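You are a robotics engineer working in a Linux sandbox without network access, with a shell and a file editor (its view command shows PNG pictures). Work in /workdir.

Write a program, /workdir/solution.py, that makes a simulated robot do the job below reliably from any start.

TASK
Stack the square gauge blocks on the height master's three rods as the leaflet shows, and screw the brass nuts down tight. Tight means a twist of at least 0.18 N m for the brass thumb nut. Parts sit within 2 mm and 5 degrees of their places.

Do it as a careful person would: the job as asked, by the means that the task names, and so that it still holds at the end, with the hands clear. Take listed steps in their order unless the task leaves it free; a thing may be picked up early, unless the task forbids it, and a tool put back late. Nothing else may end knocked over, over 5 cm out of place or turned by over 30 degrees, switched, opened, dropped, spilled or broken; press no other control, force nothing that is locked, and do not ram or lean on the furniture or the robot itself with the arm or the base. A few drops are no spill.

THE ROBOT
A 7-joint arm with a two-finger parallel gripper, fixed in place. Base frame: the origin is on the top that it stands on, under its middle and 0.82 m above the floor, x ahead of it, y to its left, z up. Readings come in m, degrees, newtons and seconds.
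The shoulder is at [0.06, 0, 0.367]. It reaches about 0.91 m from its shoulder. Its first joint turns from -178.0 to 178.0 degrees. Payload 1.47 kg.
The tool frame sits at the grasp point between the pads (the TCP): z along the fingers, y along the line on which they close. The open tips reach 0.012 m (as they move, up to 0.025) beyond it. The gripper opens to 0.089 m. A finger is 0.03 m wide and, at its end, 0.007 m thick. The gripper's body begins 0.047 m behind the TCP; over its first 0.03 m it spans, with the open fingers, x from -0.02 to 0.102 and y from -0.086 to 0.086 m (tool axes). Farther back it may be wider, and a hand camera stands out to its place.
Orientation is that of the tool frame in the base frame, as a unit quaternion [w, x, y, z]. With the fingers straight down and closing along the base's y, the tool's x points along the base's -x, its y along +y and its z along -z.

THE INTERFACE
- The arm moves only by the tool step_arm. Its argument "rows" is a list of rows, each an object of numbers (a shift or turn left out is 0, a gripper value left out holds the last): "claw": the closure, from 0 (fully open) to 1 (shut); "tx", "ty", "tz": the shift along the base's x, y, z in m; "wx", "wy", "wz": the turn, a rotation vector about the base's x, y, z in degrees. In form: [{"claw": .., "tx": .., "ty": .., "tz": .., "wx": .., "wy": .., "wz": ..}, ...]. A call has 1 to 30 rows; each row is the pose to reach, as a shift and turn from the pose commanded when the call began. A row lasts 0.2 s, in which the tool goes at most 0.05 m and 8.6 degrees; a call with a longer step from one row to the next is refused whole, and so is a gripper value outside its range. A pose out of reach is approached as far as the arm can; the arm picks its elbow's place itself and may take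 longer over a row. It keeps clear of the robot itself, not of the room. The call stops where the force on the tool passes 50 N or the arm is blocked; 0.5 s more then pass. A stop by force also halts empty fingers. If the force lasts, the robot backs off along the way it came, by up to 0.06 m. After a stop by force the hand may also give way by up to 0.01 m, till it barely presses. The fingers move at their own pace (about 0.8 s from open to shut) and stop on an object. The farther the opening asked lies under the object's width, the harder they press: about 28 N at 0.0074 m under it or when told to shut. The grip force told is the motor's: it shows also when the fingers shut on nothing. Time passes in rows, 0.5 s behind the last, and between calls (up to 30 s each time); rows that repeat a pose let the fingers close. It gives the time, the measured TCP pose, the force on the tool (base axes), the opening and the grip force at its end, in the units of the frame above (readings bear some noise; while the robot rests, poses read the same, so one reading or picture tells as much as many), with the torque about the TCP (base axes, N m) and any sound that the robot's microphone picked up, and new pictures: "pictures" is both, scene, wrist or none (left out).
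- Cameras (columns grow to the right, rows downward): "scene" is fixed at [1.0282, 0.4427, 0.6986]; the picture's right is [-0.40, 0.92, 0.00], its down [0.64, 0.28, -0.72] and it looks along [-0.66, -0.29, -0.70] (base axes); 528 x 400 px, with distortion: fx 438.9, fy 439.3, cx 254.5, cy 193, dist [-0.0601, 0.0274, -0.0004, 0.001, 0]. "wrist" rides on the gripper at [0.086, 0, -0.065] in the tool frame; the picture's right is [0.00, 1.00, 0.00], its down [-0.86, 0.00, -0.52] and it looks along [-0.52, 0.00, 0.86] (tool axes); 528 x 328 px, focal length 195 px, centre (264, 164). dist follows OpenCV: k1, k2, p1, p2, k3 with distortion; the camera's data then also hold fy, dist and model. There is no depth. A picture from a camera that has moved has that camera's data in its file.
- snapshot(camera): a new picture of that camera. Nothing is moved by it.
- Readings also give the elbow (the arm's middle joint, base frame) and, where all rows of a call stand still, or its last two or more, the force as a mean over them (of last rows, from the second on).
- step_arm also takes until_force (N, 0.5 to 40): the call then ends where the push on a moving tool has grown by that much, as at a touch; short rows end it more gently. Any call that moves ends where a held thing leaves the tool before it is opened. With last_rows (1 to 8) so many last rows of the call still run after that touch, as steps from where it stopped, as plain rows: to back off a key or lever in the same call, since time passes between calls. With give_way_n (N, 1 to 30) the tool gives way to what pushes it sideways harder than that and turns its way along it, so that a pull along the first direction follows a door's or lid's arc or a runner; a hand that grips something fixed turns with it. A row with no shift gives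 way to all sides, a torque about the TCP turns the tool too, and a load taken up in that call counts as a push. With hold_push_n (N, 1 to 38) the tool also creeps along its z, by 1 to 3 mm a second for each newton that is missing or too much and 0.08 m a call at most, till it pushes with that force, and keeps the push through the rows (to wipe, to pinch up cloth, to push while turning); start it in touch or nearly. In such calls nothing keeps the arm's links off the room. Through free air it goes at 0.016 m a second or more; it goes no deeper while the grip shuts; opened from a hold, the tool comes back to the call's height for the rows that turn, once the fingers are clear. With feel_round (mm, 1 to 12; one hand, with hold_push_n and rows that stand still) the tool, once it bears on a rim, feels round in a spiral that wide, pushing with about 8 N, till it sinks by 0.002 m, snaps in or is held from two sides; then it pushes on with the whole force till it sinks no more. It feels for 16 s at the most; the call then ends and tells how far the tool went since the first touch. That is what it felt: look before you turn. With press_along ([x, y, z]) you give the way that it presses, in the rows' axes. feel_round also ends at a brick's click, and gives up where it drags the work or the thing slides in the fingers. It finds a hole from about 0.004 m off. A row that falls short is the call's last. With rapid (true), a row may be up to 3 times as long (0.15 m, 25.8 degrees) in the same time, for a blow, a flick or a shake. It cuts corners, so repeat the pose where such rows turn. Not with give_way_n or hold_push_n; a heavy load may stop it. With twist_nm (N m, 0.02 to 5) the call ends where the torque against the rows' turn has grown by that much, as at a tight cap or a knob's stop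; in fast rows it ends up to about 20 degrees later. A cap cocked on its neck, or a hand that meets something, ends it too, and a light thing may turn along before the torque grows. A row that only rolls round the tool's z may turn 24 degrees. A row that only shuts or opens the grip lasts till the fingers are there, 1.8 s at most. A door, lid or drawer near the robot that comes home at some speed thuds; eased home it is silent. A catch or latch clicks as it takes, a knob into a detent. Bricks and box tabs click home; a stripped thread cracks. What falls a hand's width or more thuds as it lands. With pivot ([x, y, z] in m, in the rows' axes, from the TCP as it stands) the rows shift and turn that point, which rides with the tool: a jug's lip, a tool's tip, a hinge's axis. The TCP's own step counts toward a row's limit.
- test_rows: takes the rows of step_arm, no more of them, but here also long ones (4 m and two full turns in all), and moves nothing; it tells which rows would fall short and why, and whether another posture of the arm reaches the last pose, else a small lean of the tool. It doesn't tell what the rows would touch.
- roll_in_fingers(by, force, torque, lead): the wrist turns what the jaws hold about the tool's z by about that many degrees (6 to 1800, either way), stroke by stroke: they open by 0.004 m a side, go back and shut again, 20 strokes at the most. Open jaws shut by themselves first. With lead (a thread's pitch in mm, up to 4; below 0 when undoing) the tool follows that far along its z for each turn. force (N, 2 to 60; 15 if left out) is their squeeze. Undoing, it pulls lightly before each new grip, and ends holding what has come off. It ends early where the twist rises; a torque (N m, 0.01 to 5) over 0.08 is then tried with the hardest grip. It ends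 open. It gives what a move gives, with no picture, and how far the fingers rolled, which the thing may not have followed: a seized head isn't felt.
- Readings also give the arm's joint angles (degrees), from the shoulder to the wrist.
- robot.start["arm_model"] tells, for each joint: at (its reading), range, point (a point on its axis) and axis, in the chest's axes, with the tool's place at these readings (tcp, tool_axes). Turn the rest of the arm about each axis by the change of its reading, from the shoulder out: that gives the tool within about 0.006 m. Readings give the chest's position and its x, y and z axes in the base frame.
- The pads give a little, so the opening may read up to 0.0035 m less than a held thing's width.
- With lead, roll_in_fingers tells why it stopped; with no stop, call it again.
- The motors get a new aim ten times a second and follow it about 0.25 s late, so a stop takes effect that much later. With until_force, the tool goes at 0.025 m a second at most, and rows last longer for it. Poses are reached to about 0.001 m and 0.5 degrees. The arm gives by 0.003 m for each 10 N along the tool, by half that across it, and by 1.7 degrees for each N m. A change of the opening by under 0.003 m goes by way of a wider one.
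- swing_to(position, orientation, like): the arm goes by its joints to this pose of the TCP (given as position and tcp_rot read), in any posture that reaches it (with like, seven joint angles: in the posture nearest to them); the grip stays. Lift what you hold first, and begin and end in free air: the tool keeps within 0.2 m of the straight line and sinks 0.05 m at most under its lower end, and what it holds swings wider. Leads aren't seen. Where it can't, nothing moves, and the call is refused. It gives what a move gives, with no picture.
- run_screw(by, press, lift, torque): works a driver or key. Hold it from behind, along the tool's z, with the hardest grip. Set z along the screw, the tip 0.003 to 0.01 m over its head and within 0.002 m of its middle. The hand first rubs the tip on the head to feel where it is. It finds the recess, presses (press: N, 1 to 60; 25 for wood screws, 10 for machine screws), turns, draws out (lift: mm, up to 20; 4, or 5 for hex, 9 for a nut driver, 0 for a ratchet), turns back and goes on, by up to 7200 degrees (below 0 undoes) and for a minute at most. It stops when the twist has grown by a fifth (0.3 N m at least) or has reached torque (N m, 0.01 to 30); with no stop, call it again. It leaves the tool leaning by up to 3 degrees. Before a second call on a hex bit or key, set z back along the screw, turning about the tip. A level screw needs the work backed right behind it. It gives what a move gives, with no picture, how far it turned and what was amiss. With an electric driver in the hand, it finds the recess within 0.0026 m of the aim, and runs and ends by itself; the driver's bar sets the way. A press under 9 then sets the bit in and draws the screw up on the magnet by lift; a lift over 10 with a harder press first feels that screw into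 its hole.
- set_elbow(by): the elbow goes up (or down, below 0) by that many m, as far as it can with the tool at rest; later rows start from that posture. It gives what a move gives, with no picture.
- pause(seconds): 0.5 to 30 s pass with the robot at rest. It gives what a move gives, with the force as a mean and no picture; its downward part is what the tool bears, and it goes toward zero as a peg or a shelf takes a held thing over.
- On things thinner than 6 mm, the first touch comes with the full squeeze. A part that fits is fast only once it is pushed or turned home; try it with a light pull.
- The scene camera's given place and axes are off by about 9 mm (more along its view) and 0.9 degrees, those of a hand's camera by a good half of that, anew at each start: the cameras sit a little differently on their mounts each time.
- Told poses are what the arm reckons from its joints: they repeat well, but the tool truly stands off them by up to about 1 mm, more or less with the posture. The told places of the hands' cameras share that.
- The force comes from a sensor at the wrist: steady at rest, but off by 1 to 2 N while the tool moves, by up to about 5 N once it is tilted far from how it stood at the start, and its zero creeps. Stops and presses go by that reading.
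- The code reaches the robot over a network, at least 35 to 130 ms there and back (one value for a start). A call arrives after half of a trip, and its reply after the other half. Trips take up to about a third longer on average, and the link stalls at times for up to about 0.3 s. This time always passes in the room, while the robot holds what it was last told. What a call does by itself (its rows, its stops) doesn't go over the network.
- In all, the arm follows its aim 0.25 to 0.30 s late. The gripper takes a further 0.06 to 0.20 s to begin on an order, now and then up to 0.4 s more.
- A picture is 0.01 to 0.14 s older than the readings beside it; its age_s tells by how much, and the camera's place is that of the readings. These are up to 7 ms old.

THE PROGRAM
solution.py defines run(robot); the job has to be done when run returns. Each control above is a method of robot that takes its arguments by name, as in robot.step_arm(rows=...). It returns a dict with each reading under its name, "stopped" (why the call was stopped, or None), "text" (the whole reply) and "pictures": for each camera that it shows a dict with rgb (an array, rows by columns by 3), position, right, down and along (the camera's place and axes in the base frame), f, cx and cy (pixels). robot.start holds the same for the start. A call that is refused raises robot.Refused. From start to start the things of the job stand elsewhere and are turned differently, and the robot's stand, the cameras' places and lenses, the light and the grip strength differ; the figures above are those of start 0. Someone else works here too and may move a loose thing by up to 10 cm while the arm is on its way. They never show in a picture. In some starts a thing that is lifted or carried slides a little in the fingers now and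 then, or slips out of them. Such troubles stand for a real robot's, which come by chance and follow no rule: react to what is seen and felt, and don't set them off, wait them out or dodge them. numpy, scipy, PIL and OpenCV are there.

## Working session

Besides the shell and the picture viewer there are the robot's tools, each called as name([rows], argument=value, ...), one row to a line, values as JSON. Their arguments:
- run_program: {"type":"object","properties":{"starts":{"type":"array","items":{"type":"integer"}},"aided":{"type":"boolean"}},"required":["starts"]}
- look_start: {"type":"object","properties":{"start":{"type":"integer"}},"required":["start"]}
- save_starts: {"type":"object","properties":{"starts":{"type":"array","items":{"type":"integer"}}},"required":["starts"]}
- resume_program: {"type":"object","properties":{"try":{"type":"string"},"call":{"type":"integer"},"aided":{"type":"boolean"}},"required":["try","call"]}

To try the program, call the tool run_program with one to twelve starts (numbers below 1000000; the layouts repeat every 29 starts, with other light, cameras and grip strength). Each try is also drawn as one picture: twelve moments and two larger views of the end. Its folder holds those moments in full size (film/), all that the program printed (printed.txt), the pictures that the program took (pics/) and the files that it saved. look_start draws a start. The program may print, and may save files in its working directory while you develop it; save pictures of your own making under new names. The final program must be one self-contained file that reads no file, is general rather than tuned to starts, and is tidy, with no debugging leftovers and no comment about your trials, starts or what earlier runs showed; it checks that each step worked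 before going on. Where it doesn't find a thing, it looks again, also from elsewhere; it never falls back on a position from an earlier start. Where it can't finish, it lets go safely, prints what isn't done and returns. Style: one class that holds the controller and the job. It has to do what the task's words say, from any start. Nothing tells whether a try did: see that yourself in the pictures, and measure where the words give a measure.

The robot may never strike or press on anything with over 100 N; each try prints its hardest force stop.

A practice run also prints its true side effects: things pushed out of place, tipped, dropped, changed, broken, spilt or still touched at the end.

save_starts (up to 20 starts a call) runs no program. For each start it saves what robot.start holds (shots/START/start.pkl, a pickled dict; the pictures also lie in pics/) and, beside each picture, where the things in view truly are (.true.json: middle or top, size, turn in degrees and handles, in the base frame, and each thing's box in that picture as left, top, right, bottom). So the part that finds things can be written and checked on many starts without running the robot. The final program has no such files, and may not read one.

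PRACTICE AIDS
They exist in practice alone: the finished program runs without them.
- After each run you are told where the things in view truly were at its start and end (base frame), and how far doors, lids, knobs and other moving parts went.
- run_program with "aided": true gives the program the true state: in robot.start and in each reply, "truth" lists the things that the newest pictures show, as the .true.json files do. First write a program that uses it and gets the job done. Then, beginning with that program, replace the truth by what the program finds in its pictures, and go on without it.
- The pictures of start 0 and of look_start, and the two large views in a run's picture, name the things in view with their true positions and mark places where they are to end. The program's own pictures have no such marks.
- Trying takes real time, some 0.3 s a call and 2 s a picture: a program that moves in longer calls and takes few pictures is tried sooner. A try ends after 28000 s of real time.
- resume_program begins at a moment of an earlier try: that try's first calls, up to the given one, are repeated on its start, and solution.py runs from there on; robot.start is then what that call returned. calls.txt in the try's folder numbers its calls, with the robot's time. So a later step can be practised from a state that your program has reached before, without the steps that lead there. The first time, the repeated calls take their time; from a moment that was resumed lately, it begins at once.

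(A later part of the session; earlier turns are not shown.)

```bash
cd /workdir; sed -n 1,420p dev/sol.py
```

```text
"""Stack the gauge blocks on the height master's rods and screw the thumb nuts down tight.

Lengths are in m and angles in degrees. A pose is a 4 x 4 matrix in the robot's base frame.
"""
import warnings
from functools import cache
from itertools import product
from types import SimpleNamespace as Record

import cv2
import numpy as np
from numpy.linalg import inv, norm
from scipy.ndimage import maximum_filter
from scipy.optimize import least_squares, linear_sum_assignment
from scipy.spatial import Delaunay, cKDTree
from scipy.spatial.transform import Rotation

# The kit. The leaflet's steps give each material in turn, with its heights from the short rod to the tall one.
STEPS = [("steel", (0.020, 0.030, 0.050)), ("ceramic", (0.015, 0.025, 0.035)),
         ("carbide", (0.010, 0.015, 0.020)), ("brass", (0.014, 0.014, 0.014))]
LOOKS = {"steel": (0.82, 0.0), "ceramic": (1.15, 0.0), "carbide": (0.43, 0.0), "brass": (0.65, 0.6)}  # tone, yellowness
BLOCK_WIDTH, NUT_WIDTH = 0.024, 0.026
NUMBER_SIZE = np.array([0.0115, 0.0075])  # of the height that is printed on a block's sides
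BASE_SIZE = np.array([0.21, 0.072, 0.023])
RODS = [(-0.068, 0.080), (0.0, 0.105), (0.068, 0.140)]  # place along the base, height of the top
ROD_WIDTH, PITCH = 0.006, 0.001
THREAD_LEAD_IN = 0.0055  # how far a nut slips over its rod before the thread takes
TIGHT = 0.18
FULL_SQUEEZE, TIGHTENING_TIME = 28.0, 120.0  # with this grip force, so many seconds of twisting bring a nut home
LEAFLET_SIZE, LEAFLET_LEAN = np.array([0.42, 0.004, 0.305]), 30
PRINTED_NUTS = [(-0.116, 0.130), (-0.064, 0.095), (-0.025, 0.102), (0.015, 0.116),
                (0.082, 0.069), (0.127, 0.069), (0.171, 0.069)]  # along and up the leaflet from the middle of its foot

# The hand. Its body is a set of boxes in the tool frame; a finger's boxes are given as half width,
# thickness outward from the pad, and extent along z from the fingertip.
BODY = [((-0.026, 0.026), (-0.054, 0.054), (-0.090, -0.047)), ((-0.040, 0.040), (-0.054, 0.054), (-0.160, -0.090)),
        ((-0.048, 0.048), (-0.048, 0.048), (-0.260, -0.160)), ((-0.059, -0.026), (-0.020, 0.020), (-0.125, -0.080)),
        ((0.036, 0.090), (-0.007, 0.007), (-0.128, -0.086)), ((0.070, 0.113), (-0.016, 0.016), (-0.100, -0.058))]
FINGER = [(0.0155, 0.007, -0.045, 0.0), (0.0155, 0.014, -0.050, -0.008), (0.015, 0.025, -0.072, -0.036),
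          (0.012, 0.037, -0.080, -0.049), (0.007, 0.050, -0.095, -0.062)]
PAD_HALF, PAD_LENGTH, TIP = 0.0155, 0.037, 0.025
OPEN, AJAR = 0.0888, 0.036
FOREARM_ROOM = 0.07
HOPS = (0, 0.04, 0.08, 0.13, 0.2)
SIDE_STIFFNESS = 2000.0
TILTS = (0, 12, 24, 35, 45, 57)  # of the fingers; at these the camera sees the hole of a held part
BACK_TILTS = (-33, -22, -11)  # the first is a quarter turn from the last of TILTS, and just clear of the table

UP = np.array([0.0, 0.0, 1.0])
CORNERS = np.array(list(product((-1, 1), repeat=3)))


def frame(at=(0, 0, 0), yaw=0.0, pitch=0.0, roll=0.0):
    pose = np.eye(4)
    pose[:3, :3] = Rotation.from_euler("ZYX", [yaw, pitch, roll], degrees=True).as_matrix()
    pose[:3, 3] = at
    return pose


def hand(at, heading, tilt):
    """Tool pose with the camera toward `heading` and the fingers leaning that way by `tilt`."""
    return frame(at, heading, -tilt, 180)


def shifted(pose, by):
    pose = pose.copy()
    pose[:3, 3] += by
    return pose


def carry(pose, points):
    return points @ pose[:3, :3].T + pose[:3, 3]


def heading_of(vector):
    return np.degrees(np.arctan2(vector[1], vector[0]))


def tilt_of(tool):
    return np.degrees(np.arcsin(tool[2, 0]))


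def wrap(angle, period=360):
    return (angle + period / 2) % period - period / 2


def turn_between(start, end):
    return Rotation.from_matrix(end[:3, :3] @ start[:3, :3].T).as_rotvec(degrees=True)


def standing(part):
    return part.pose[2, 2] > 0.9


def lying(part):
    return abs(part.pose[2, 2]) < 0.5


def extent(part, direction):
    """The part's size along a direction given in its own frame."""
    return np.abs(direction) @ part.size


def level_grid(middle, reach, step):
    side = np.arange(-reach, reach + step / 2, step)
    return np.dstack(np.meshgrid(side, side, [0.0])) + middle


def box(pose, size, margin=0.0):
    return Record(pose=pose, size=np.array(size), margin=margin)


@cache
def shell(*size):
    """Points on the surface of a box about the origin."""
    spacing = 0.005 if max(size) < 0.25 else 0.015
    grid = np.array(list(product(*(np.linspace(-1, 1, int(np.ceil(s / spacing)) + 1) for s in size))))
    return grid[np.abs(grid).max(1) == 1] * size / 2


def hides(solid, eye, points):
    """Whether the box stands between the eye and each point."""
    start, ends = carry(inv(solid.pose), eye), carry(inv(solid.pose), points)
    hits = (np.array([-0.5, 0.5])[:, None, None] * solid.size - start) / (ends - start + 1e-12)
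    return np.maximum(hits.min(0).max(1), 0) < np.minimum(hits.max(0).min(1), 1)


@cache
def hand_boxes(gap):
    """Middles and half sizes of the hand's boxes in the tool frame."""
    boxes, tip = list(BODY), np.interp(gap, [0.024, 0.04, 0.06, OPEN], [TIP, 0.0243, 0.021, 0.012])
    for (half, out, back, front), side in product(FINGER, (-1, 1)):
        boxes.append(((-half, half), sorted((side * gap / 2, side * (gap / 2 + out))), (tip + back, tip + front)))
    return np.mean(boxes, axis=2), np.ptp(boxes, axis=2) / 2


@cache
def grips(length, height, is_round, tilts):
    """Ways to hold a part between two upright faces, best first: cost, and tool pose about the part's middle."""
    across = 0.004 if is_round else length / 2
    face = np.array([(x, 0, z) for x in np.arange(0.0005 - across, across, 0.001)
                     for z in np.arange(-0.001 if is_round else 0.0005 - height / 2, height / 2, 0.001)])
    found = []
    for tilt, x, z in product(tilts, np.arange(-0.0365, 0.012, 0.0035),
                              np.arange(0.003 - height / 2, height / 2, 0.003)):
        lean = -1 if tilt < 0 else 1
        tool = hand((lean * x, 0, z), 0, tilt) @ frame((lean * PAD_HALF, 0, -TIP))  # the tip's lower corner at x, z
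        local = carry(inv(tool), face)
        covered = face[(np.abs(local[:, 0]) < PAD_HALF) & (local[:, 2] < TIP) & (local[:, 2] > TIP - PAD_LENGTH)]
        area = len(covered) * (3 if is_round else 1)
        if area >= 45 and local[:, 2].min() > -0.012:
            off_middle = covered[:, 0].mean() / across
            found.append((0.5 * (tilt / 30) ** 2 + 100 / min(area, 400) + 3 * off_middle ** 2
                          + 20 * abs(x + PAD_HALF), tool))
    return sorted(found, key=lambda entry: entry[0])


def printed_number(block, step):
    """The number on a block's side as a pattern without mean and of unit strength, with rows running upward."""
    page = cv2.putText(np.zeros((200, 300), np.uint8), f"{block.size[2] * 1000:.0f}", (40, 150), 0, 4, 255, 16)
    left, top, width, height = cv2.boundingRect(page)
    ink = cv2.resize(page[top:top + height, left:left + width], np.round(NUMBER_SIZE / step).astype(int), None, 0, 0,
                     cv2.INTER_AREA)
    pattern = cv2.GaussianBlur(np.pad(ink[::-1], 2).astype(np.float32), (0, 0), 1)
    return (pattern - pattern.mean()) / pattern.std() / pattern.size * (1 if block.kind == "carbide" else -1)


def camera_pose(picture):
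    pose = frame(picture["position"])
    pose[:3, :3] = np.transpose([picture["right"], picture["down"], picture["along"]])
    return pose


def read(image, pixels):
    """The image's values at these pixels, NaN outside it."""
    places = np.clip(pixels, -1e4, 1e4).astype(np.float32).reshape(-1, 2)
    rows = np.resize(places, (len(places) // 1000 + 1, 1000, 2))
    values = cv2.remap(image, rows, None, cv2.INTER_LINEAR, borderValue=(np.nan,) * 4)
    return values.reshape(-1, *image.shape[2:])[:len(places)].reshape(pixels.shape[:-1] + image.shape[2:])


class HeightMasterJob:
    def __init__(self, robot):
        self.robot = robot
        model, chest = robot.start["arm_model"], np.array(robot.start["chest position"])
        self.arm = Record(at=np.array(model["at"]), limits=np.transpose(model["range"]), points=model["point"] + chest,
                          axes=model["axis"] / norm(model["axis"], axis=1, keepdims=True),
                          tool=frame(model["tcp"] + chest))
        self.arm.tool[:3, :3] = Rotation.from_matrix(np.transpose(model["tool_axes"])).as_matrix()
        self.bias = np.zeros(3)  # takes the told tool positions to where the hand camera's data put the tool
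        self.note(robot.start)
        self.claw = 0.0
        self.mount = inv(self.tool) @ camera_pose(robot.start["pictures"]["wrist"])
        self.lens = np.eye(4)  # the hand camera's true pose in the frame of its told one
        self.base = self.base_contrast = self.leaflet = self.held = self.table = None
        self.unreachable = []
        self.rod_shifts = np.zeros((len(RODS), 3))
        self.parts, stacks = [], [BASE_SIZE[2]] * len(RODS)
        for kind, heights in STEPS:
            width = NUT_WIDTH if kind == "brass" else BLOCK_WIDTH
            for rod, height in enumerate(heights):
                self.parts.append(Record(kind=kind, is_nut=kind == "brass", size=np.array([width, width, height]),
                                         bore=height / 2 - (0.0003 if kind == "brass" else 0.0012),
                                         rod=rod, seat=stacks[rod], pose=None, last_seen=None, margin=0.001,
                                         on_rod=False, done=False))
                stacks[rod] += height
        self.map_room()

    # ----------------------------------------------------------------- the job

    def run(self):
        try:
            self.survey()
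            for part in self.parts:
                self.assemble(part)
                if part.is_nut:
                    self.run_down(part)
                else:
                    part.done = True
            for part in self.parts:
                if part.is_nut:
                    self.tighten(part)
                    part.done = True
        except (RuntimeError, ValueError, self.robot.Refused) as trouble:
            print("Stopped:", trouble)
            print("Not done:", ", ".join(self.name(part) for part in self.parts if not part.done))
        self.withdraw()

    @staticmethod
    def name(part):
        what = "brass nut" if part.is_nut else f"{part.size[2] * 1000:.0f} mm {part.kind} block"
        return f"{what} for rod {part.rod + 1}"

    def assemble(self, part):
        """Bring a part onto its rod, by way of a free place on the table if no one grip serves both ends."""
        just_measured = False
        for _ in range(15):
            if part.pose is None:
                self.search(part)
            direct = standing(part) and self.plan_onto_rod(part)
            plan = direct or self.plan_onto_table(part)
            if plan is None:
                raise RuntimeError(f"there is no way to take hold of the {self.name(part)}")
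            if not self.pick_up(part, plan.pick):
                continue
            if not direct:
                self.put_down(plan.place, plan.pick)
            elif self.put_on_rod(part, plan.place, just_measured):
                return
            elif self.held:
                self.put_down(plan.pick)
                self.refind_base()
                just_measured = True
        raise RuntimeError(f"the {self.name(part)} would not go on")

    def withdraw(self):
        """Set down whatever is still held, and take the hand clear."""
        if self.held:
            self.nudge(-UP * (self.held_bottom() + 0.004), until_force=4)
            self.held = None
        self.set_gap(max(AJAR, self.gap + 0.01))
        self.nudge(UP * np.clip(0.25 - self.tool[2, 3], 0, 0.15), until_force=10)

    # ----------------------------------------------------------------- handling

    def rod_pose(self, rod, height):
        return shifted(self.base @ frame((RODS[rod][0], 0, height)), self.rod_shifts[rod])

    def pick_up(self, part, access):
        """Grip a part and lift it; gives whether it is in the hand."""
        self.set_gap(access.gap)
        if not self.approach(access):
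            return False
        planned = part.pose
        if standing(part) and tilt_of(access.pose) > -5 and not self.look_again(part):
            return False
        if abs(turn_between(planned, part.pose)[2]) > 8 or norm((part.pose - planned)[:3, 3]) > 0.004:
            return False
        grasp = part.pose @ inv(planned) @ access.pose
        self.glide(shifted(grasp, access.way_out))
        hover, width = self.tool, extent(part, access.grip[:3, 1])
        if self.glide(grasp, until_force=6):
            self.set_gap(0)
        elif not self.stopped:
            self.unreachable.append(hover)
        if self.claw == 1 and abs(self.gap - width) < 0.002:
            self.held = Record(part=part, width=self.gap, pose=inv(access.grip))
            self.held.pose[:3, 3] = carry(inv(self.tool), part.pose[:3, 3]) * (1, 0, 1)
            self.held.edges = self.held_edges(self.snap(), 0)
        else:
            self.set_gap(max(access.gap, self.gap + 0.008))
        self.lose(part)
        self.nudge((hover - self.tool)[:3, 3], pace=0.02)
        return self.held is not None

    def lose(self, part):
        """Forget where a part lies."""
        part.last_seen, part.pose = part.pose[:3, 3], None
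        self.map_room()

    def held_pose(self):
        return self.tool @ self.held.pose

    def held_bottom(self):
        pose = self.held_pose()
        return pose[2, 3] - extent(self.held.part, pose[2, :3]) / 2

    def let_go(self, access, level):
        """Open the fingers on a part that has come to the end of `access`, where it rests at this level."""
        part = self.held.part
        part.pose = access.pose @ inv(access.grip)
        part.pose[:3, 3] = *self.held_pose()[:2, 3], level + extent(part, part.pose[2, :3]) / 2
        self.held = None
        self.set_gap(access.gap)
        self.map_room()

    def put_down(self, *accesses):
        """Set the held part down on the table, at the first of these places that the arm gets to."""
        for access in accesses:
            if self.held and self.approach(access):
                hover = self.tool
                self.glide(shifted(access.pose, 0.008 * UP), until_force=4)
                if self.held and not self.stopped:
                    self.nudge(-0.014 * UP, pace=0.003, until_force=3)
                if self.held and self.held_bottom() < 0.012:
                    self.let_go(access, 0)
                self.glide(hover)
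        if self.held:
            raise RuntimeError(f"there is nowhere to set the {self.name(self.held.part)} down")

    def put_on_rod(self, part, access, just_measured):
        """Bring the held part over its rod and down as far as it goes; gives whether it sits there."""
        if not self.approach(access):
            return False
        view = self.snap()
        if not (just_measured or self.base_shows(view)):
            return False
        self.allow_for_slide(view)
        hover, top, seated = self.tool, RODS[part.rod][1], access.pose @ inv(access.grip)
        rest = seated[2, 3] - part.size[2] / 2
        above = shifted(seated, UP * (top + 0.006 - rest)) @ inv(self.held.pose)
        started = self.start_on_rod(above, top)
        if started and not part.is_nut:
            self.slide_down(rest)
        if self.held and started and (abs(self.held_bottom() - rest) < 0.004 or self.rod_resists()):
            miss = (self.held_pose() - seated)[:3, 3] * (1, 1, 0)
            self.rod_shifts += np.outer(np.where(np.arange(len(RODS)) == part.rod, 0.6, 0.3), miss)
            part.on_rod = self.held_bottom() < rest + 0.003
            self.let_go(access, rest)
        if not (self.held or part.on_rod):
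            part.on_rod = self.square_up(part, access)
        self.nudge(UP * (hover[2, 3] - self.tool[2, 3]), **({"until_force": 10} if self.held else {}))
        if self.held and self.stopped:
            raise RuntimeError(f"the {self.name(part)} is stuck on its way")
        return part.on_rod

    def square_up(self, part, access):
        """Feel for a part that went down its rod unguided, and so turn it square; gives whether it is there."""
        part.pose = access.pose @ inv(access.grip)
        self.set_gap(AJAR + 0.004)
        if self.glide(access.pose, until_force=6):
            self.set_gap(0)
        found = abs(self.gap - part.size[0]) < 0.002
        self.set_gap(AJAR + 0.004)
        if not found:
            self.lose(part)
        self.map_room()
        return found

    def start_on_rod(self, above, top):
        """Come down from `above`, and then from places in rings about it, till the held part slips over the rod."""
        spots = [np.zeros(3)] + [carry(frame(yaw=yaw), np.array([0.0012 * ring, 0, 0]))
                                 for ring in (1, 2, 3) for yaw in range(0, 360, 60 // ring)]
        pull = np.zeros(3)
        while spots and self.held:
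            spot = spots.pop(int(np.argmin([norm(spot - pull) for spot in spots])))
            self.glide(shifted(above, spot))
            free = self.force
            self.nudge(-0.016 * UP, pace=0.003, until_force=4)
            if self.held and self.held_bottom() < top - 0.0035:
                self.ease(free)
                return True
            pull = np.clip(pull + (self.force - free) * (1, 1, 0) / SIDE_STIFFNESS, -0.0007, 0.0007)
            self.nudge(UP * (above[2, 3] - self.tool[2, 3]), until_force=8)
        return False

    def ease(self, free):
        """Give way sideways to what the rod asks; gives the shift."""
        shift = (self.force - free) * (1, 1, 0) / SIDE_STIFFNESS
        if norm(shift) < 0.0004:
            return np.zeros(3)
        self.nudge(shift)
        return shift

    def slide_down(self, seat):
        """Lower the held block along its rod till it stands on the seat."""
        free = self.force
        for push in (5, 5, 5, 8, 8, 8, 12, 12):
            if self.held:
                self.nudge(UP * (seat - 0.006 - self.held_bottom()), until_force=push)
            if not self.held or self.held_bottom() < seat + 0.002:
                return
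            self.ease(free)

    def rod_resists(self):
        """Whether the rod stands in the held part's hole, and so resists a small move to either side."""
        across, forces = self.tool[:3, 1], []
        for shift in (0.002, -0.004, 0.002):
            self.nudge(shift * across)
            forces.append(self.force @ across)
        return self.held is not None and forces[1] - forces[0] > 1.8

    def allow_for_slide(self, view):
        """See how far the held part has slid down between the fingers since it was gripped."""
        drops = np.arange(0, 0.012, 0.0005)
        likeness = [np.sum(self.held.edges * self.held_edges(view, drop)) for drop in drops]
        if max(likeness) > 0.35:
            self.held.pose = self.held.pose @ frame(-UP * drops[np.argmax(likeness)])

    def run_down(self, nut):
```

```bash
cd /workdir; sed -n 420,830p dev/sol.py
```

```text
    def run_down(self, nut):
        """Screw the nut down in quick strokes of the wrist till it meets its stack."""
        start, stroke = self.get_at(nut)
        needed = 360 * (RODS[nut.rod][1] - THREAD_LEAD_IN - nut.seat) / PITCH
        turned = 0.0
        while not (self.stopped and turned > needed - 540):
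            if turned > needed + 1080:
                raise RuntimeError(f"the {self.name(nut)} does not come down on its stack")
            self.grip_nut(start)
            self.nudge(-UP * PITCH * stroke / 360, -stroke * UP, turn_pace=24, twist_nm=0.08)
            turned += max(self.turned_from(start), 10)
        nut.pose[2, 3] = nut.seat + nut.size[2] / 2
        self.leave_nut()

    def tighten(self, nut):
        """Twist the nut home.

        The pads slide on the nut at about the twist that is asked, and it then follows only slowly. So it is
        twisted for a time that depends on the grip force, and tried with the torque limit before the last stroke.
        """
        start, stroke = self.get_at(nut)
        spent, felt_tight = 0.0, False
        for _ in range(40):
            free = self.grip_nut(start)
            due = spent >= TIGHTENING_TIME * np.clip(FULL_SQUEEZE / self.squeeze, 1, 1.5) ** 3.2
            for _ in range(max(stroke // 60, 1)):
                start = shifted(start, self.ease(free))
                trial = due and not felt_tight
                self.nudge(turn=-min(stroke, 60) * UP, turn_pace=2, twist_nm=TIGHT + 0.02 if trial else 0.45)
                felt_tight |= trial and bool(self.stopped)
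                spent += min(stroke, 60) / 10
            if felt_tight and not trial or spent > 500:
                break
        self.leave_nut()
        if not felt_tight:
            print(f"The fingers slid on the {self.name(nut)} before it was felt to be tight.")

    def get_at(self, nut):
        """Bring the open fingers round a nut on its rod; gives the pose that a stroke starts from and its length."""
        for attempt in range(3):
            at = np.r_[nut.pose[:2, 3], nut.seat + 0.004 + TIP]
            self.map_room(without=nut)
            first, stroke = self.free_stroke(at)
            spare = min(30 * attempt, stroke - 40)
            start = hand(at, first - spare, 0)
            self.set_gap(AJAR)
            access = self.access(start, 0.04 * UP)
            if access and self.approach(access) and (attempt or self.base_shows(self.snap())):
                hover = self.tool
                if self.glide(start, until_force=6):
                    return start, stroke - spare
                self.glide(hover)
            self.refind_base()
        raise RuntimeError(f"the hand cannot get at the {self.name(nut)}")

    def leave_nut(self):
        self.set_gap(AJAR)
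        self.nudge(0.05 * UP)
        self.map_room()

    def free_stroke(self, at):
        """The heading to start from and the longest clockwise turn about `at` that keeps the hand clear."""
        headings = self.bearing(at) + np.arange(130, -131, -10)
        clear = [self.clearance(hand(at, heading, 0), AJAR) > 0.002 for heading in headings]
        runs = [(j - i, -i) for i in range(len(clear)) for j in range(i, len(clear)) if all(clear[i:j + 1])]
        length, first = max(runs, default=(0, 0))
        if length < 4:
            raise RuntimeError("there is no room to turn the nut")
        return headings[-first], 10 * length

    def turned_from(self, start):
        """How far the hand has turned clockwise from a pose."""
        return 150 - wrap(heading_of(self.tool[:3, 0]) - heading_of(start[:3, 0]) + 150)

    def grip_nut(self, start):
        """Let go of the nut, turn back to the pose `start` and grip it anew; gives the force with the fingers free."""
        self.set_gap(AJAR)
        self.nudge(turn=self.turned_from(start) * UP, turn_pace=24)
        self.glide(start)
        free = self.force
        self.set_gap(0)
        if abs(self.gap - NUT_WIDTH) > 0.002:
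            raise RuntimeError("the nut is not between the fingers")
        return free

    # ----------------------------------------------------------------- planning

    def solids(self):
        """Everything known to stand in the room, as boxes."""
        solids = [box(frame((0.002, 0.04, 0.08)), (0.29, 0.36, 0.042), 0.004),
                  box(frame((*self.arm.points[0, :2], 0.27)), (0.11, 0.11, 0.34), 0.012)]
        if self.leaflet is not None:
            board = self.leaflet @ frame(roll=-LEAFLET_LEAN) @ frame(UP * LEAFLET_SIZE[2] / 2)
            solids.append(box(board, LEAFLET_SIZE, 0.007))
        if self.base is not None:
            solids.append(box(self.base @ frame(UP * BASE_SIZE[2] / 2), BASE_SIZE))
            solids += [box(self.rod_pose(rod, top / 2), (ROD_WIDTH, ROD_WIDTH, top), 0.001)
                       for rod, (_, top) in enumerate(RODS)]
        return solids + [part for part in self.parts if part.pose is not None]

    def map_room(self, without=None):
        """Renew the points that the hand keeps clear of, and the height below which the room is unknown."""
        self.cloud = np.vstack([np.insert(carry(solid.pose, shell(*solid.size)), 3, solid.margin, axis=1)
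                                for solid in self.solids() if solid is not without])
        self.things = cKDTree(self.cloud[norm(self.cloud[:, :2] - self.arm.points[0, :2], axis=1) > 0.1, :3])
        self.floor = 0.27 if self.leaflet is None else 0.05 if self.table is None else 0.0

    def clearance(self, pose, gap, load=None):
        """The least distance from the hand, and from what it carries, to anything in the room."""
        middles, halves = hand_boxes(round(gap, 3))
        least = (carry(pose, middles)[:, 2] - halves @ np.abs(pose[2, :3])).min() - self.floor
        if least < 0:
            return least
        local = carry(inv(pose), self.cloud[:, :3])
        near = (np.abs(local - (0.027, 0, -0.095)) < (0.125, 0.13, 0.2)).all(1)
        local, margins = local[near], self.cloud[near, 3]
        apart = norm(np.maximum(np.abs(local[:, None] - middles) - halves, 0), axis=2).min(1)
        if load:
            outside = np.maximum(np.abs(carry(inv(load.pose), local)) - load.part.size / 2, 0)
            apart = np.minimum(apart, norm(outside, axis=1))
        return (apart - margins).min(initial=min(least, 0.03))

    def access(self, pose, way_out, grip=None, gap=AJAR, load=None):
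        """How the arm gets to `pose` along a straight line, and how awkward that is; None if it cannot."""
        hover = shifted(pose, way_out)
        if any(norm((hover - other)[:3, 3]) < 0.03 and norm(turn_between(hover, other)) < 8
               for other in self.unreachable):
            return None
        room = []
        for share in np.linspace(0, 1, int(norm(way_out) / 0.012) + 2):
            room.append(self.clearance(shifted(pose, share * way_out), gap, load if share else None))
            if room[-1] < 0.002:
                return None
        joints = self.posture(hover)
        deep = None if joints is None else self.follow(joints, pose)
        if deep is None or np.abs(deep - joints).max() > 50 or not self.forearm_is_clear(deep):
            return None
        strain = ((max(abs(deep[2]), abs(deep[4]) / 2) / 60) ** 2 + max(abs(joints[6]) - 135, 0) / 50
                  + max(deep[3] - 160, 50 - deep[3], 0) / 20 + max(18 - abs(joints[5] + deep[5]) / 2, 0) / 10)
        return Record(pose=pose, way_out=way_out, grip=grip, gap=gap, joints=joints,
                      cost=strain + 2 * np.mean(np.clip(1 - np.array(room) / 0.012, 0, 1) ** 2))

    def sides(self, pose, part):
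        """The poses in which a part, turned about its hole, is as good as in this one."""
        return [pose @ frame(yaw=yaw) for yaw in range(0, 360, 30 if part.is_nut else 90)]

    def holds(self, part, tilts):
        """Ways to hold a part as it rests, best first: cost, and tool pose in the part's frame."""
        found, headings = [], [0, 90, 180, 270] if lying(part) else [0]
        for heading in heading_of(part.pose[:3, 2 if lying(part) else 0]) + np.array(headings):
            level = inv(part.pose) @ frame(part.pose[:3, 3], heading)
            length, height = (round(extent(part, level[:3, axis]), 4) for axis in (0, 2))
            is_round = part.is_nut and not lying(part)
            found += [(cost, level @ grip) for cost, grip in grips(length, height, is_round, tilts)]
        return sorted(found, key=lambda entry: entry[0])

    def plan(self, part, goals, lift, tilts=TILTS + BACK_TILTS):
        """The best grip that takes a part from where it rests to one of `goals`, coming down by `lift`."""
        self.map_room(without=part)
        best = None
        for cost, grip in self.holds(part, tilts):
            if best and cost + 0.3 > best.cost:
                break
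            load, gap = Record(part=part, pose=inv(grip)), max(AJAR, extent(part, grip[:3, 1]) + 0.01)
            ends = [goal @ grip for goal in goals if (goal @ grip)[2, 2] < -0.5 and abs((goal @ grip)[2, 1]) < 0.1]
            picks = [self.access(side @ grip, -0.07 * (side @ grip)[:3, 2], grip, gap, load)
                     for side in ([part.pose] if lying(part) else self.sides(part.pose, part)) if ends]
            if not any(picks):
                continue
            places = [self.access(end, lift * UP, grip, gap) for end in ends]
            for pick, place in product(filter(None, picks), filter(None, places)):
                total = cost + pick.cost + place.cost + np.abs(pick.joints - place.joints).max() / 1000
                if best is None or total < best.cost:
                    best = Record(cost=total, pick=pick, place=place)
        self.map_room()
        return best

    def plan_onto_rod(self, part):
        top = RODS[part.rod][1]
        rest = top - THREAD_LEAD_IN if part.is_nut else part.seat
        goals = self.sides(self.rod_pose(part.rod, rest + part.size[2] / 2), part)
        return self.plan(part, goals, top + 0.03 - rest, TILTS)

    def plan_onto_table(self, part):
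        """A move that stands a part up on a free place, or else one that lays it where it can be righted from."""
        self.map_room(without=part)
        places = [frame(spot, yaw) for spot in self.free_spots() for yaw in range(0, 360, 45)]
        laid = [place @ frame(UP * part.size[0] / 2, pitch=-90) for place in places
                if self.access(place @ hand((-0.01, 0, 0.03), 0, TILTS[-1]), 0.05 * UP)]
        fall = 0 if standing(part) else max(0.018 - part.size[2], 0)  # the pads of a tilted hand overhang a thin part
        plan = self.plan(part, [shifted(place, UP * (part.size[2] / 2 + fall)) for place in places], 0.05)
        if plan or standing(part):
            return plan
        return self.plan(part, [side for pose in laid for side in self.sides(pose, part)], 0.05)

    def free_spots(self):
        """The places with the most room round them, on the part of the table that is known."""
        spots = level_grid(self.base[:3, 3], 0.3, 0.01).reshape(-1, 3)
        spots = spots[self.table.find_simplex(spots[:, :2]) >= 0]
        room, chosen = cKDTree(self.cloud[:, :2]).query(spots[:, :2])[0], []
        while len(chosen) < 5 and room.max() > 0.032:
            chosen.append(spots[room.argmax()])
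            room[norm(spots - chosen[-1], axis=1) < 0.06] = 0
        return chosen

    # ----------------------------------------------------------------- seeing

    def survey(self):
        """Find the base, the leaflet and the parts, and learn how the hand camera really sits."""
        self.nudge(UP * max(0.35 - self.tool[2, 3], 0))
        views = self.find_base()
        bearing = self.bearing(self.base[:3, 3])
        for swing, reach, heading, tilt in ((22, 0.45, 90, 31), (10, 0.58, 30, 31), (20, 0.3, -60, 15)):
            views += self.look(self.polar(bearing + swing, reach), bearing + heading, tilt, 0.42)
        self.align_on_base(views)
        self.find_leaflet(views)
        views += self.look_round_base()
        self.fit_mount(views)
        for gate in (0.02, 0.01, 0.005, 0.003):
            self.adjust(self.find_holes(views, gate)[:10], calibrate=True)
        self.fit_base(views)
        self.orient_base(views)
        self.find_leaflet(views)
        self.take_stock(views, calibrate=True)
        self.fit_base(views)
        self.orient_base(views)
        known = [part.pose[:3, 3] for part in self.parts if part.pose is not None]
        self.table = Delaunay(np.vstack([carry(self.base, CORNERS * BASE_SIZE / 2), *known])[:, :2])
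        self.map_room()

    def fit_mount(self, views):
        """Split the offset of the camera's told place from the tool's into what turns with the hand and the rest."""
        offsets = np.linalg.lstsq(np.vstack([np.c_[view.tool[:3, :3], np.eye(3)] for view in views]),
                                  np.ravel([(view.told - view.tool @ self.mount)[:3, 3] for view in views]), 0.1)[0]
        self.mount, self.bias = shifted(self.mount, offsets[:3]), offsets[3:]

    def polar(self, bearing, reach):
        return carry(frame(self.arm.points[0] * (1, 1, 0), bearing), np.array([reach, 0, 0.02]))

    def look_round_base(self):
        middle = carry(self.base, BASE_SIZE[2] * UP)
        return [view for heading, tilt, distance in ((-145, 10, 0.25), (-85, 0, 0.24), (-30, 12, 0.27),
                                                     (30, 0, 0.24), (85, 12, 0.27), (145, 5, 0.25))
                for view in self.look(middle, self.bearing(middle) + heading, tilt, distance)]

    def viewpoint(self, target, heading, tilt, distance):
        """A reachable tool pose, and its joints, from which the camera faces `target`; None if there is none."""
        for extra in (0, 0.03, 0.06, 0.1, 0.15):
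            camera = hand(target, heading, tilt) @ self.mount
            camera[:3, 3] = target - camera[:3, 2] * (distance + extra)
            pose = camera @ inv(self.mount)
            if self.clearance(pose, OPEN) >= 0.028:
                joints = self.posture(pose)
                if joints is not None and joints[3] < 168:
                    return pose, joints
        return None

    def look(self, target, heading, tilt, distance):
        """Go and look at `target`; gives a list that holds the view, or none if the arm cannot get there."""
        self.set_gap(OPEN)
        viewpoint = self.viewpoint(target, heading, tilt, distance)
        return [self.snap()] if viewpoint and self.travel(*viewpoint) else []

    def snap(self):
        picture = self.robot.snapshot(camera="wrist")["pictures"]["wrist"]
        view = Record(told=camera_pose(picture), tool=shifted(self.tool, -self.bias),
                      focal=picture["f"], rgb=picture["rgb"].astype(np.float32),
                      centre=np.array([picture["cx"], picture["cy"]]) - 0.5, dots=None)
        view.grey = cv2.GaussianBlur(view.rgb.mean(2), (5, 5), 0.6)
        view.fingers = np.zeros_like(view.grey)
        for middle, half in zip(*hand_boxes(round(self.gap, 3))):
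            corners = middle + CORNERS * (half + 0.003)
            if corners[:, 2].max() > -0.05:
                corners[:, 2] = np.maximum(corners[:, 2], -0.06)
                outline = cv2.convexHull(self.pixels(view, carry(self.tool, corners)).astype(np.int32))
                cv2.fillConvexPoly(view.fingers, outline, np.nan)
        return view

    def eye(self, view):
        return carry(view.told, self.lens[:3, 3])

    def pixels(self, view, points):
        local = carry(inv(view.told @ self.lens), points)
        return local[..., :2] / np.maximum(local[..., 2:], 1e-3) * view.focal + view.centre

    def at_height(self, view, pixels, height):
        """Where the lines of sight through these pixels reach that height."""
        camera = view.told @ self.lens
        rays = np.insert((pixels - view.centre) / view.focal, 2, 1, axis=-1) @ camera[:3, :3].T
        return camera[:3, 3] + rays * (height - camera[2, 3]) / rays[..., 2:]

    def sample(self, view, image, points):
        """The image's values at these points of the room, NaN where they are out of view."""
        return read(image + view.fingers, self.pixels(view, points))

    def in_sight(self, view, points):
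        """Whether the view shows level faces at these points, steeply enough and with nothing large before them."""
        eye = self.eye(view)
        shown = np.isfinite(self.sample(view, view.grey, points))
        shown &= eye[2] - points[:, 2] > 0.57 * norm(eye - points, axis=1)
        for solid in self.solids():
            if solid.size.max() > 0.2:
                shown &= ~hides(box(solid.pose, solid.size + (0.016, 0.016, 0.004)), eye, points)
        return shown

    def find_base(self):
        """Look down from high up, first where the scene camera points, till a dark bar of the base's size shows."""
        scene = camera_pose(self.robot.start["pictures"]["scene"])
        aim = self.bearing(scene[:3, 3] - scene[:3, 2] * scene[2, 3] / scene[2, 2])
        for swing in (0, -50, 50, -100, 100):
            middle = self.polar(aim + swing, 0.43)
            views = [view for heading in (-90, 0, 90) for view in self.look(middle, aim + swing + heading, 25, 0.42)]
            score, pose = self.match_base(views, middle, 0.3, range(0, 180, 4)) if views else (0, None)
            if score > 0.5:
                self.base = pose
                return views
        raise RuntimeError("the height master's base is not to be seen")

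    def match_base(self, views, middle, reach, yaws):
        """How well, and at which pose, a dark bar with a light surround fits the views."""
        step, rim = 0.003, 44
        grid = level_grid((*middle[:2], BASE_SIZE[2]), reach + rim * step, step)
        plan = np.nanmedian([np.log(self.sample(view, view.grey, grid) / np.percentile(view.grey, 80) + 0.05)
                             for view in views], axis=0)
        plan = cv2.morphologyEx(np.nan_to_num(plan, nan=-0.7).astype(np.float32), cv2.MORPH_OPEN, np.ones((6, 6)))
        half, inner, found = BASE_SIZE[:2] / 2, np.s_[rim:-rim, rim:-rim], []
        for yaw in yaws:
            local = carry(frame(yaw=-yaw), level_grid((0, 0, 0), rim * step, step))[..., :2]
            within = np.abs(local) < half - 0.002
            zones = [within.all(2)] + [(np.abs(side * local[..., axis] - half[axis] - 0.01) < 0.008)
                                       & within[..., 1 - axis] for axis, side in product((0, 1), (-1, 1))]
            inside, *around = (cv2.filter2D(plan, -1, zone / zone.sum())[inner] for zone in zones)
            score = (np.min(around, axis=0) + np.mean(around, axis=0)) / 2 - inside
            found.append((score.max(), yaw, *grid[inner].reshape(-1, 3)[score.argmax(), :2]))
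        score, yaw, x, y = max(found)
        return score, frame((x, y, 0), yaw)

    def align_on_base(self, views):
        """Take out most of the camera's mounting error, so that the views agree on where the base is."""
        ends = np.array([(-0.08, 0, BASE_SIZE[2]), (0.08, 0, BASE_SIZE[2])])
        marks = [Record(at=at, seen=[]) for at in carry(self.base, ends)]
        yaws = heading_of(self.base[:3, 0]) + np.arange(-5, 6)
        for view in views:
            score, pose = self.match_base([view], self.base[:3, 3], 0.04, yaws)
            for mark, at in zip(marks, carry(pose, ends)):
                if score > 0.5:
                    mark.seen.append((view, self.pixels(view, at)))
        self.adjust(marks, calibrate=True, noise=1.5)
        self.base = self.match_base(views, self.base[:3, 3], 0.04, yaws)[1]

    def fit_outline(self, views, solid, stages, dark=False):
        """Shift and turn a box till the rim of its top lies on edges in the views; gives strength and pose."""
        pose, half = solid.pose, solid.size / 2
        normals = np.array([(1, 0, 0), (-1, 0, 0), (0, 1, 0), (0, -1, 0)])
        rim = (normals[:, None] + np.linspace(-0.8, 0.8, 16 if dark else 7)[:, None] * np.cross(normals, UP)[:, None]
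               + UP) * half
        outward = np.array([-0.0011, 0.0011, 0.006, 0.011] if dark else [-0.0011, 0.0011])
        probes = rim[:, :, None] + outward[:, None] * normals[:, None, None]
        for shift, turn in stages:
            shifts = np.linspace(-shift, shift, 9 if shift else 1)
            poses = [pose @ frame(yaw=yaw) for yaw in np.linspace(-turn, turn, 9 if shift else 31)]
            poses = np.array([shifted(turned, pose[:3, :2] @ by) for turned in poses for by in product(shifts, shifts)])
            points = np.einsum("pij,snkj->psnki", poses[:, :3, :3], probes) + poses[:, None, None, None, :3, 3]
            score, total = np.zeros(len(poses)), 1e-9
            for view in views:
                eye = carry(inv(pose), self.eye(view)) - half * UP
                values = self.sample(view, view.grey, points)
                rise = values[..., 1] - values[..., 0]
                use = np.isfinite(values).all((0, 3))
                if dark:
                    use &= (normals @ eye < np.abs(normals) @ half - 0.1 * eye[2])[:, None]
                    rise = np.where(values[..., 2:].min(3) > values[..., 0] + rise / 2, np.maximum(rise, 0), 0)
                else:
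                    rise = np.abs(np.nanmean(rise, axis=2, keepdims=True))
                weight = use / norm(eye) ** 2
                score += np.nansum(weight * np.sqrt(rise), axis=(1, 2))
                total += weight.sum()
            pose = poses[score.argmax()]
        return score.max() / total, pose

    def base_outline(self, views, pose, stages):
        """Fit the base to its outline from this pose on; gives the outline's contrast and the new pose."""
        lift = frame(UP * (BASE_SIZE[2] / 2 - 0.001))
        contrast, pose = self.fit_outline(views, box(pose @ lift, BASE_SIZE), stages, dark=True)
        return contrast, pose @ inv(lift)

    def fit_base(self, views):
        rough = self.match_base(views, self.base[:3, 3], 0.02, heading_of(self.base[:3, 0]) + np.arange(-4, 5))[1]
        stages = ((0.008, 3), (0.003, 1.2), (0.0012, 0.5), (0.0004, 0.16))
        self.base_contrast, self.base = self.base_outline(views, rough, stages)
        self.map_room()

    def orient_base(self, views):
        """Point the base's x axis toward the tall rod: the lettering then runs along its -y side."""
        strip = np.array(list(product(np.arange(-0.09, 0.09, 0.001), np.arange(0.016, 0.031, 0.001), BASE_SIZE[2:])))
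        right, left = (np.nanmedian([np.nanstd(self.sample(view, view.grey, carry(self.base, strip * (1, side, 1))))
                                     for view in views]) for side in (-1, 1))
        if left > right:
            self.base = self.base @ frame(yaw=180)
        self.map_room()

    def base_shows(self, view):
        """Whether the view shows the base where it is thought to be."""
        return self.base_outline([view], self.base, ((0.002, 0.8),))[0] > 0.45 * self.base_contrast

    def refind_base(self):
        """Measure anew where the base stands, with all that is on it."""
        before, views = self.base, self.look_round_base()
        yaws = heading_of(before[:3, 0]) + np.arange(-45, 46, 3)
        score, self.base = self.match_base(views, before[:3, 3], 0.12, yaws) if views else (0, before)
        if score < 0.3:
```

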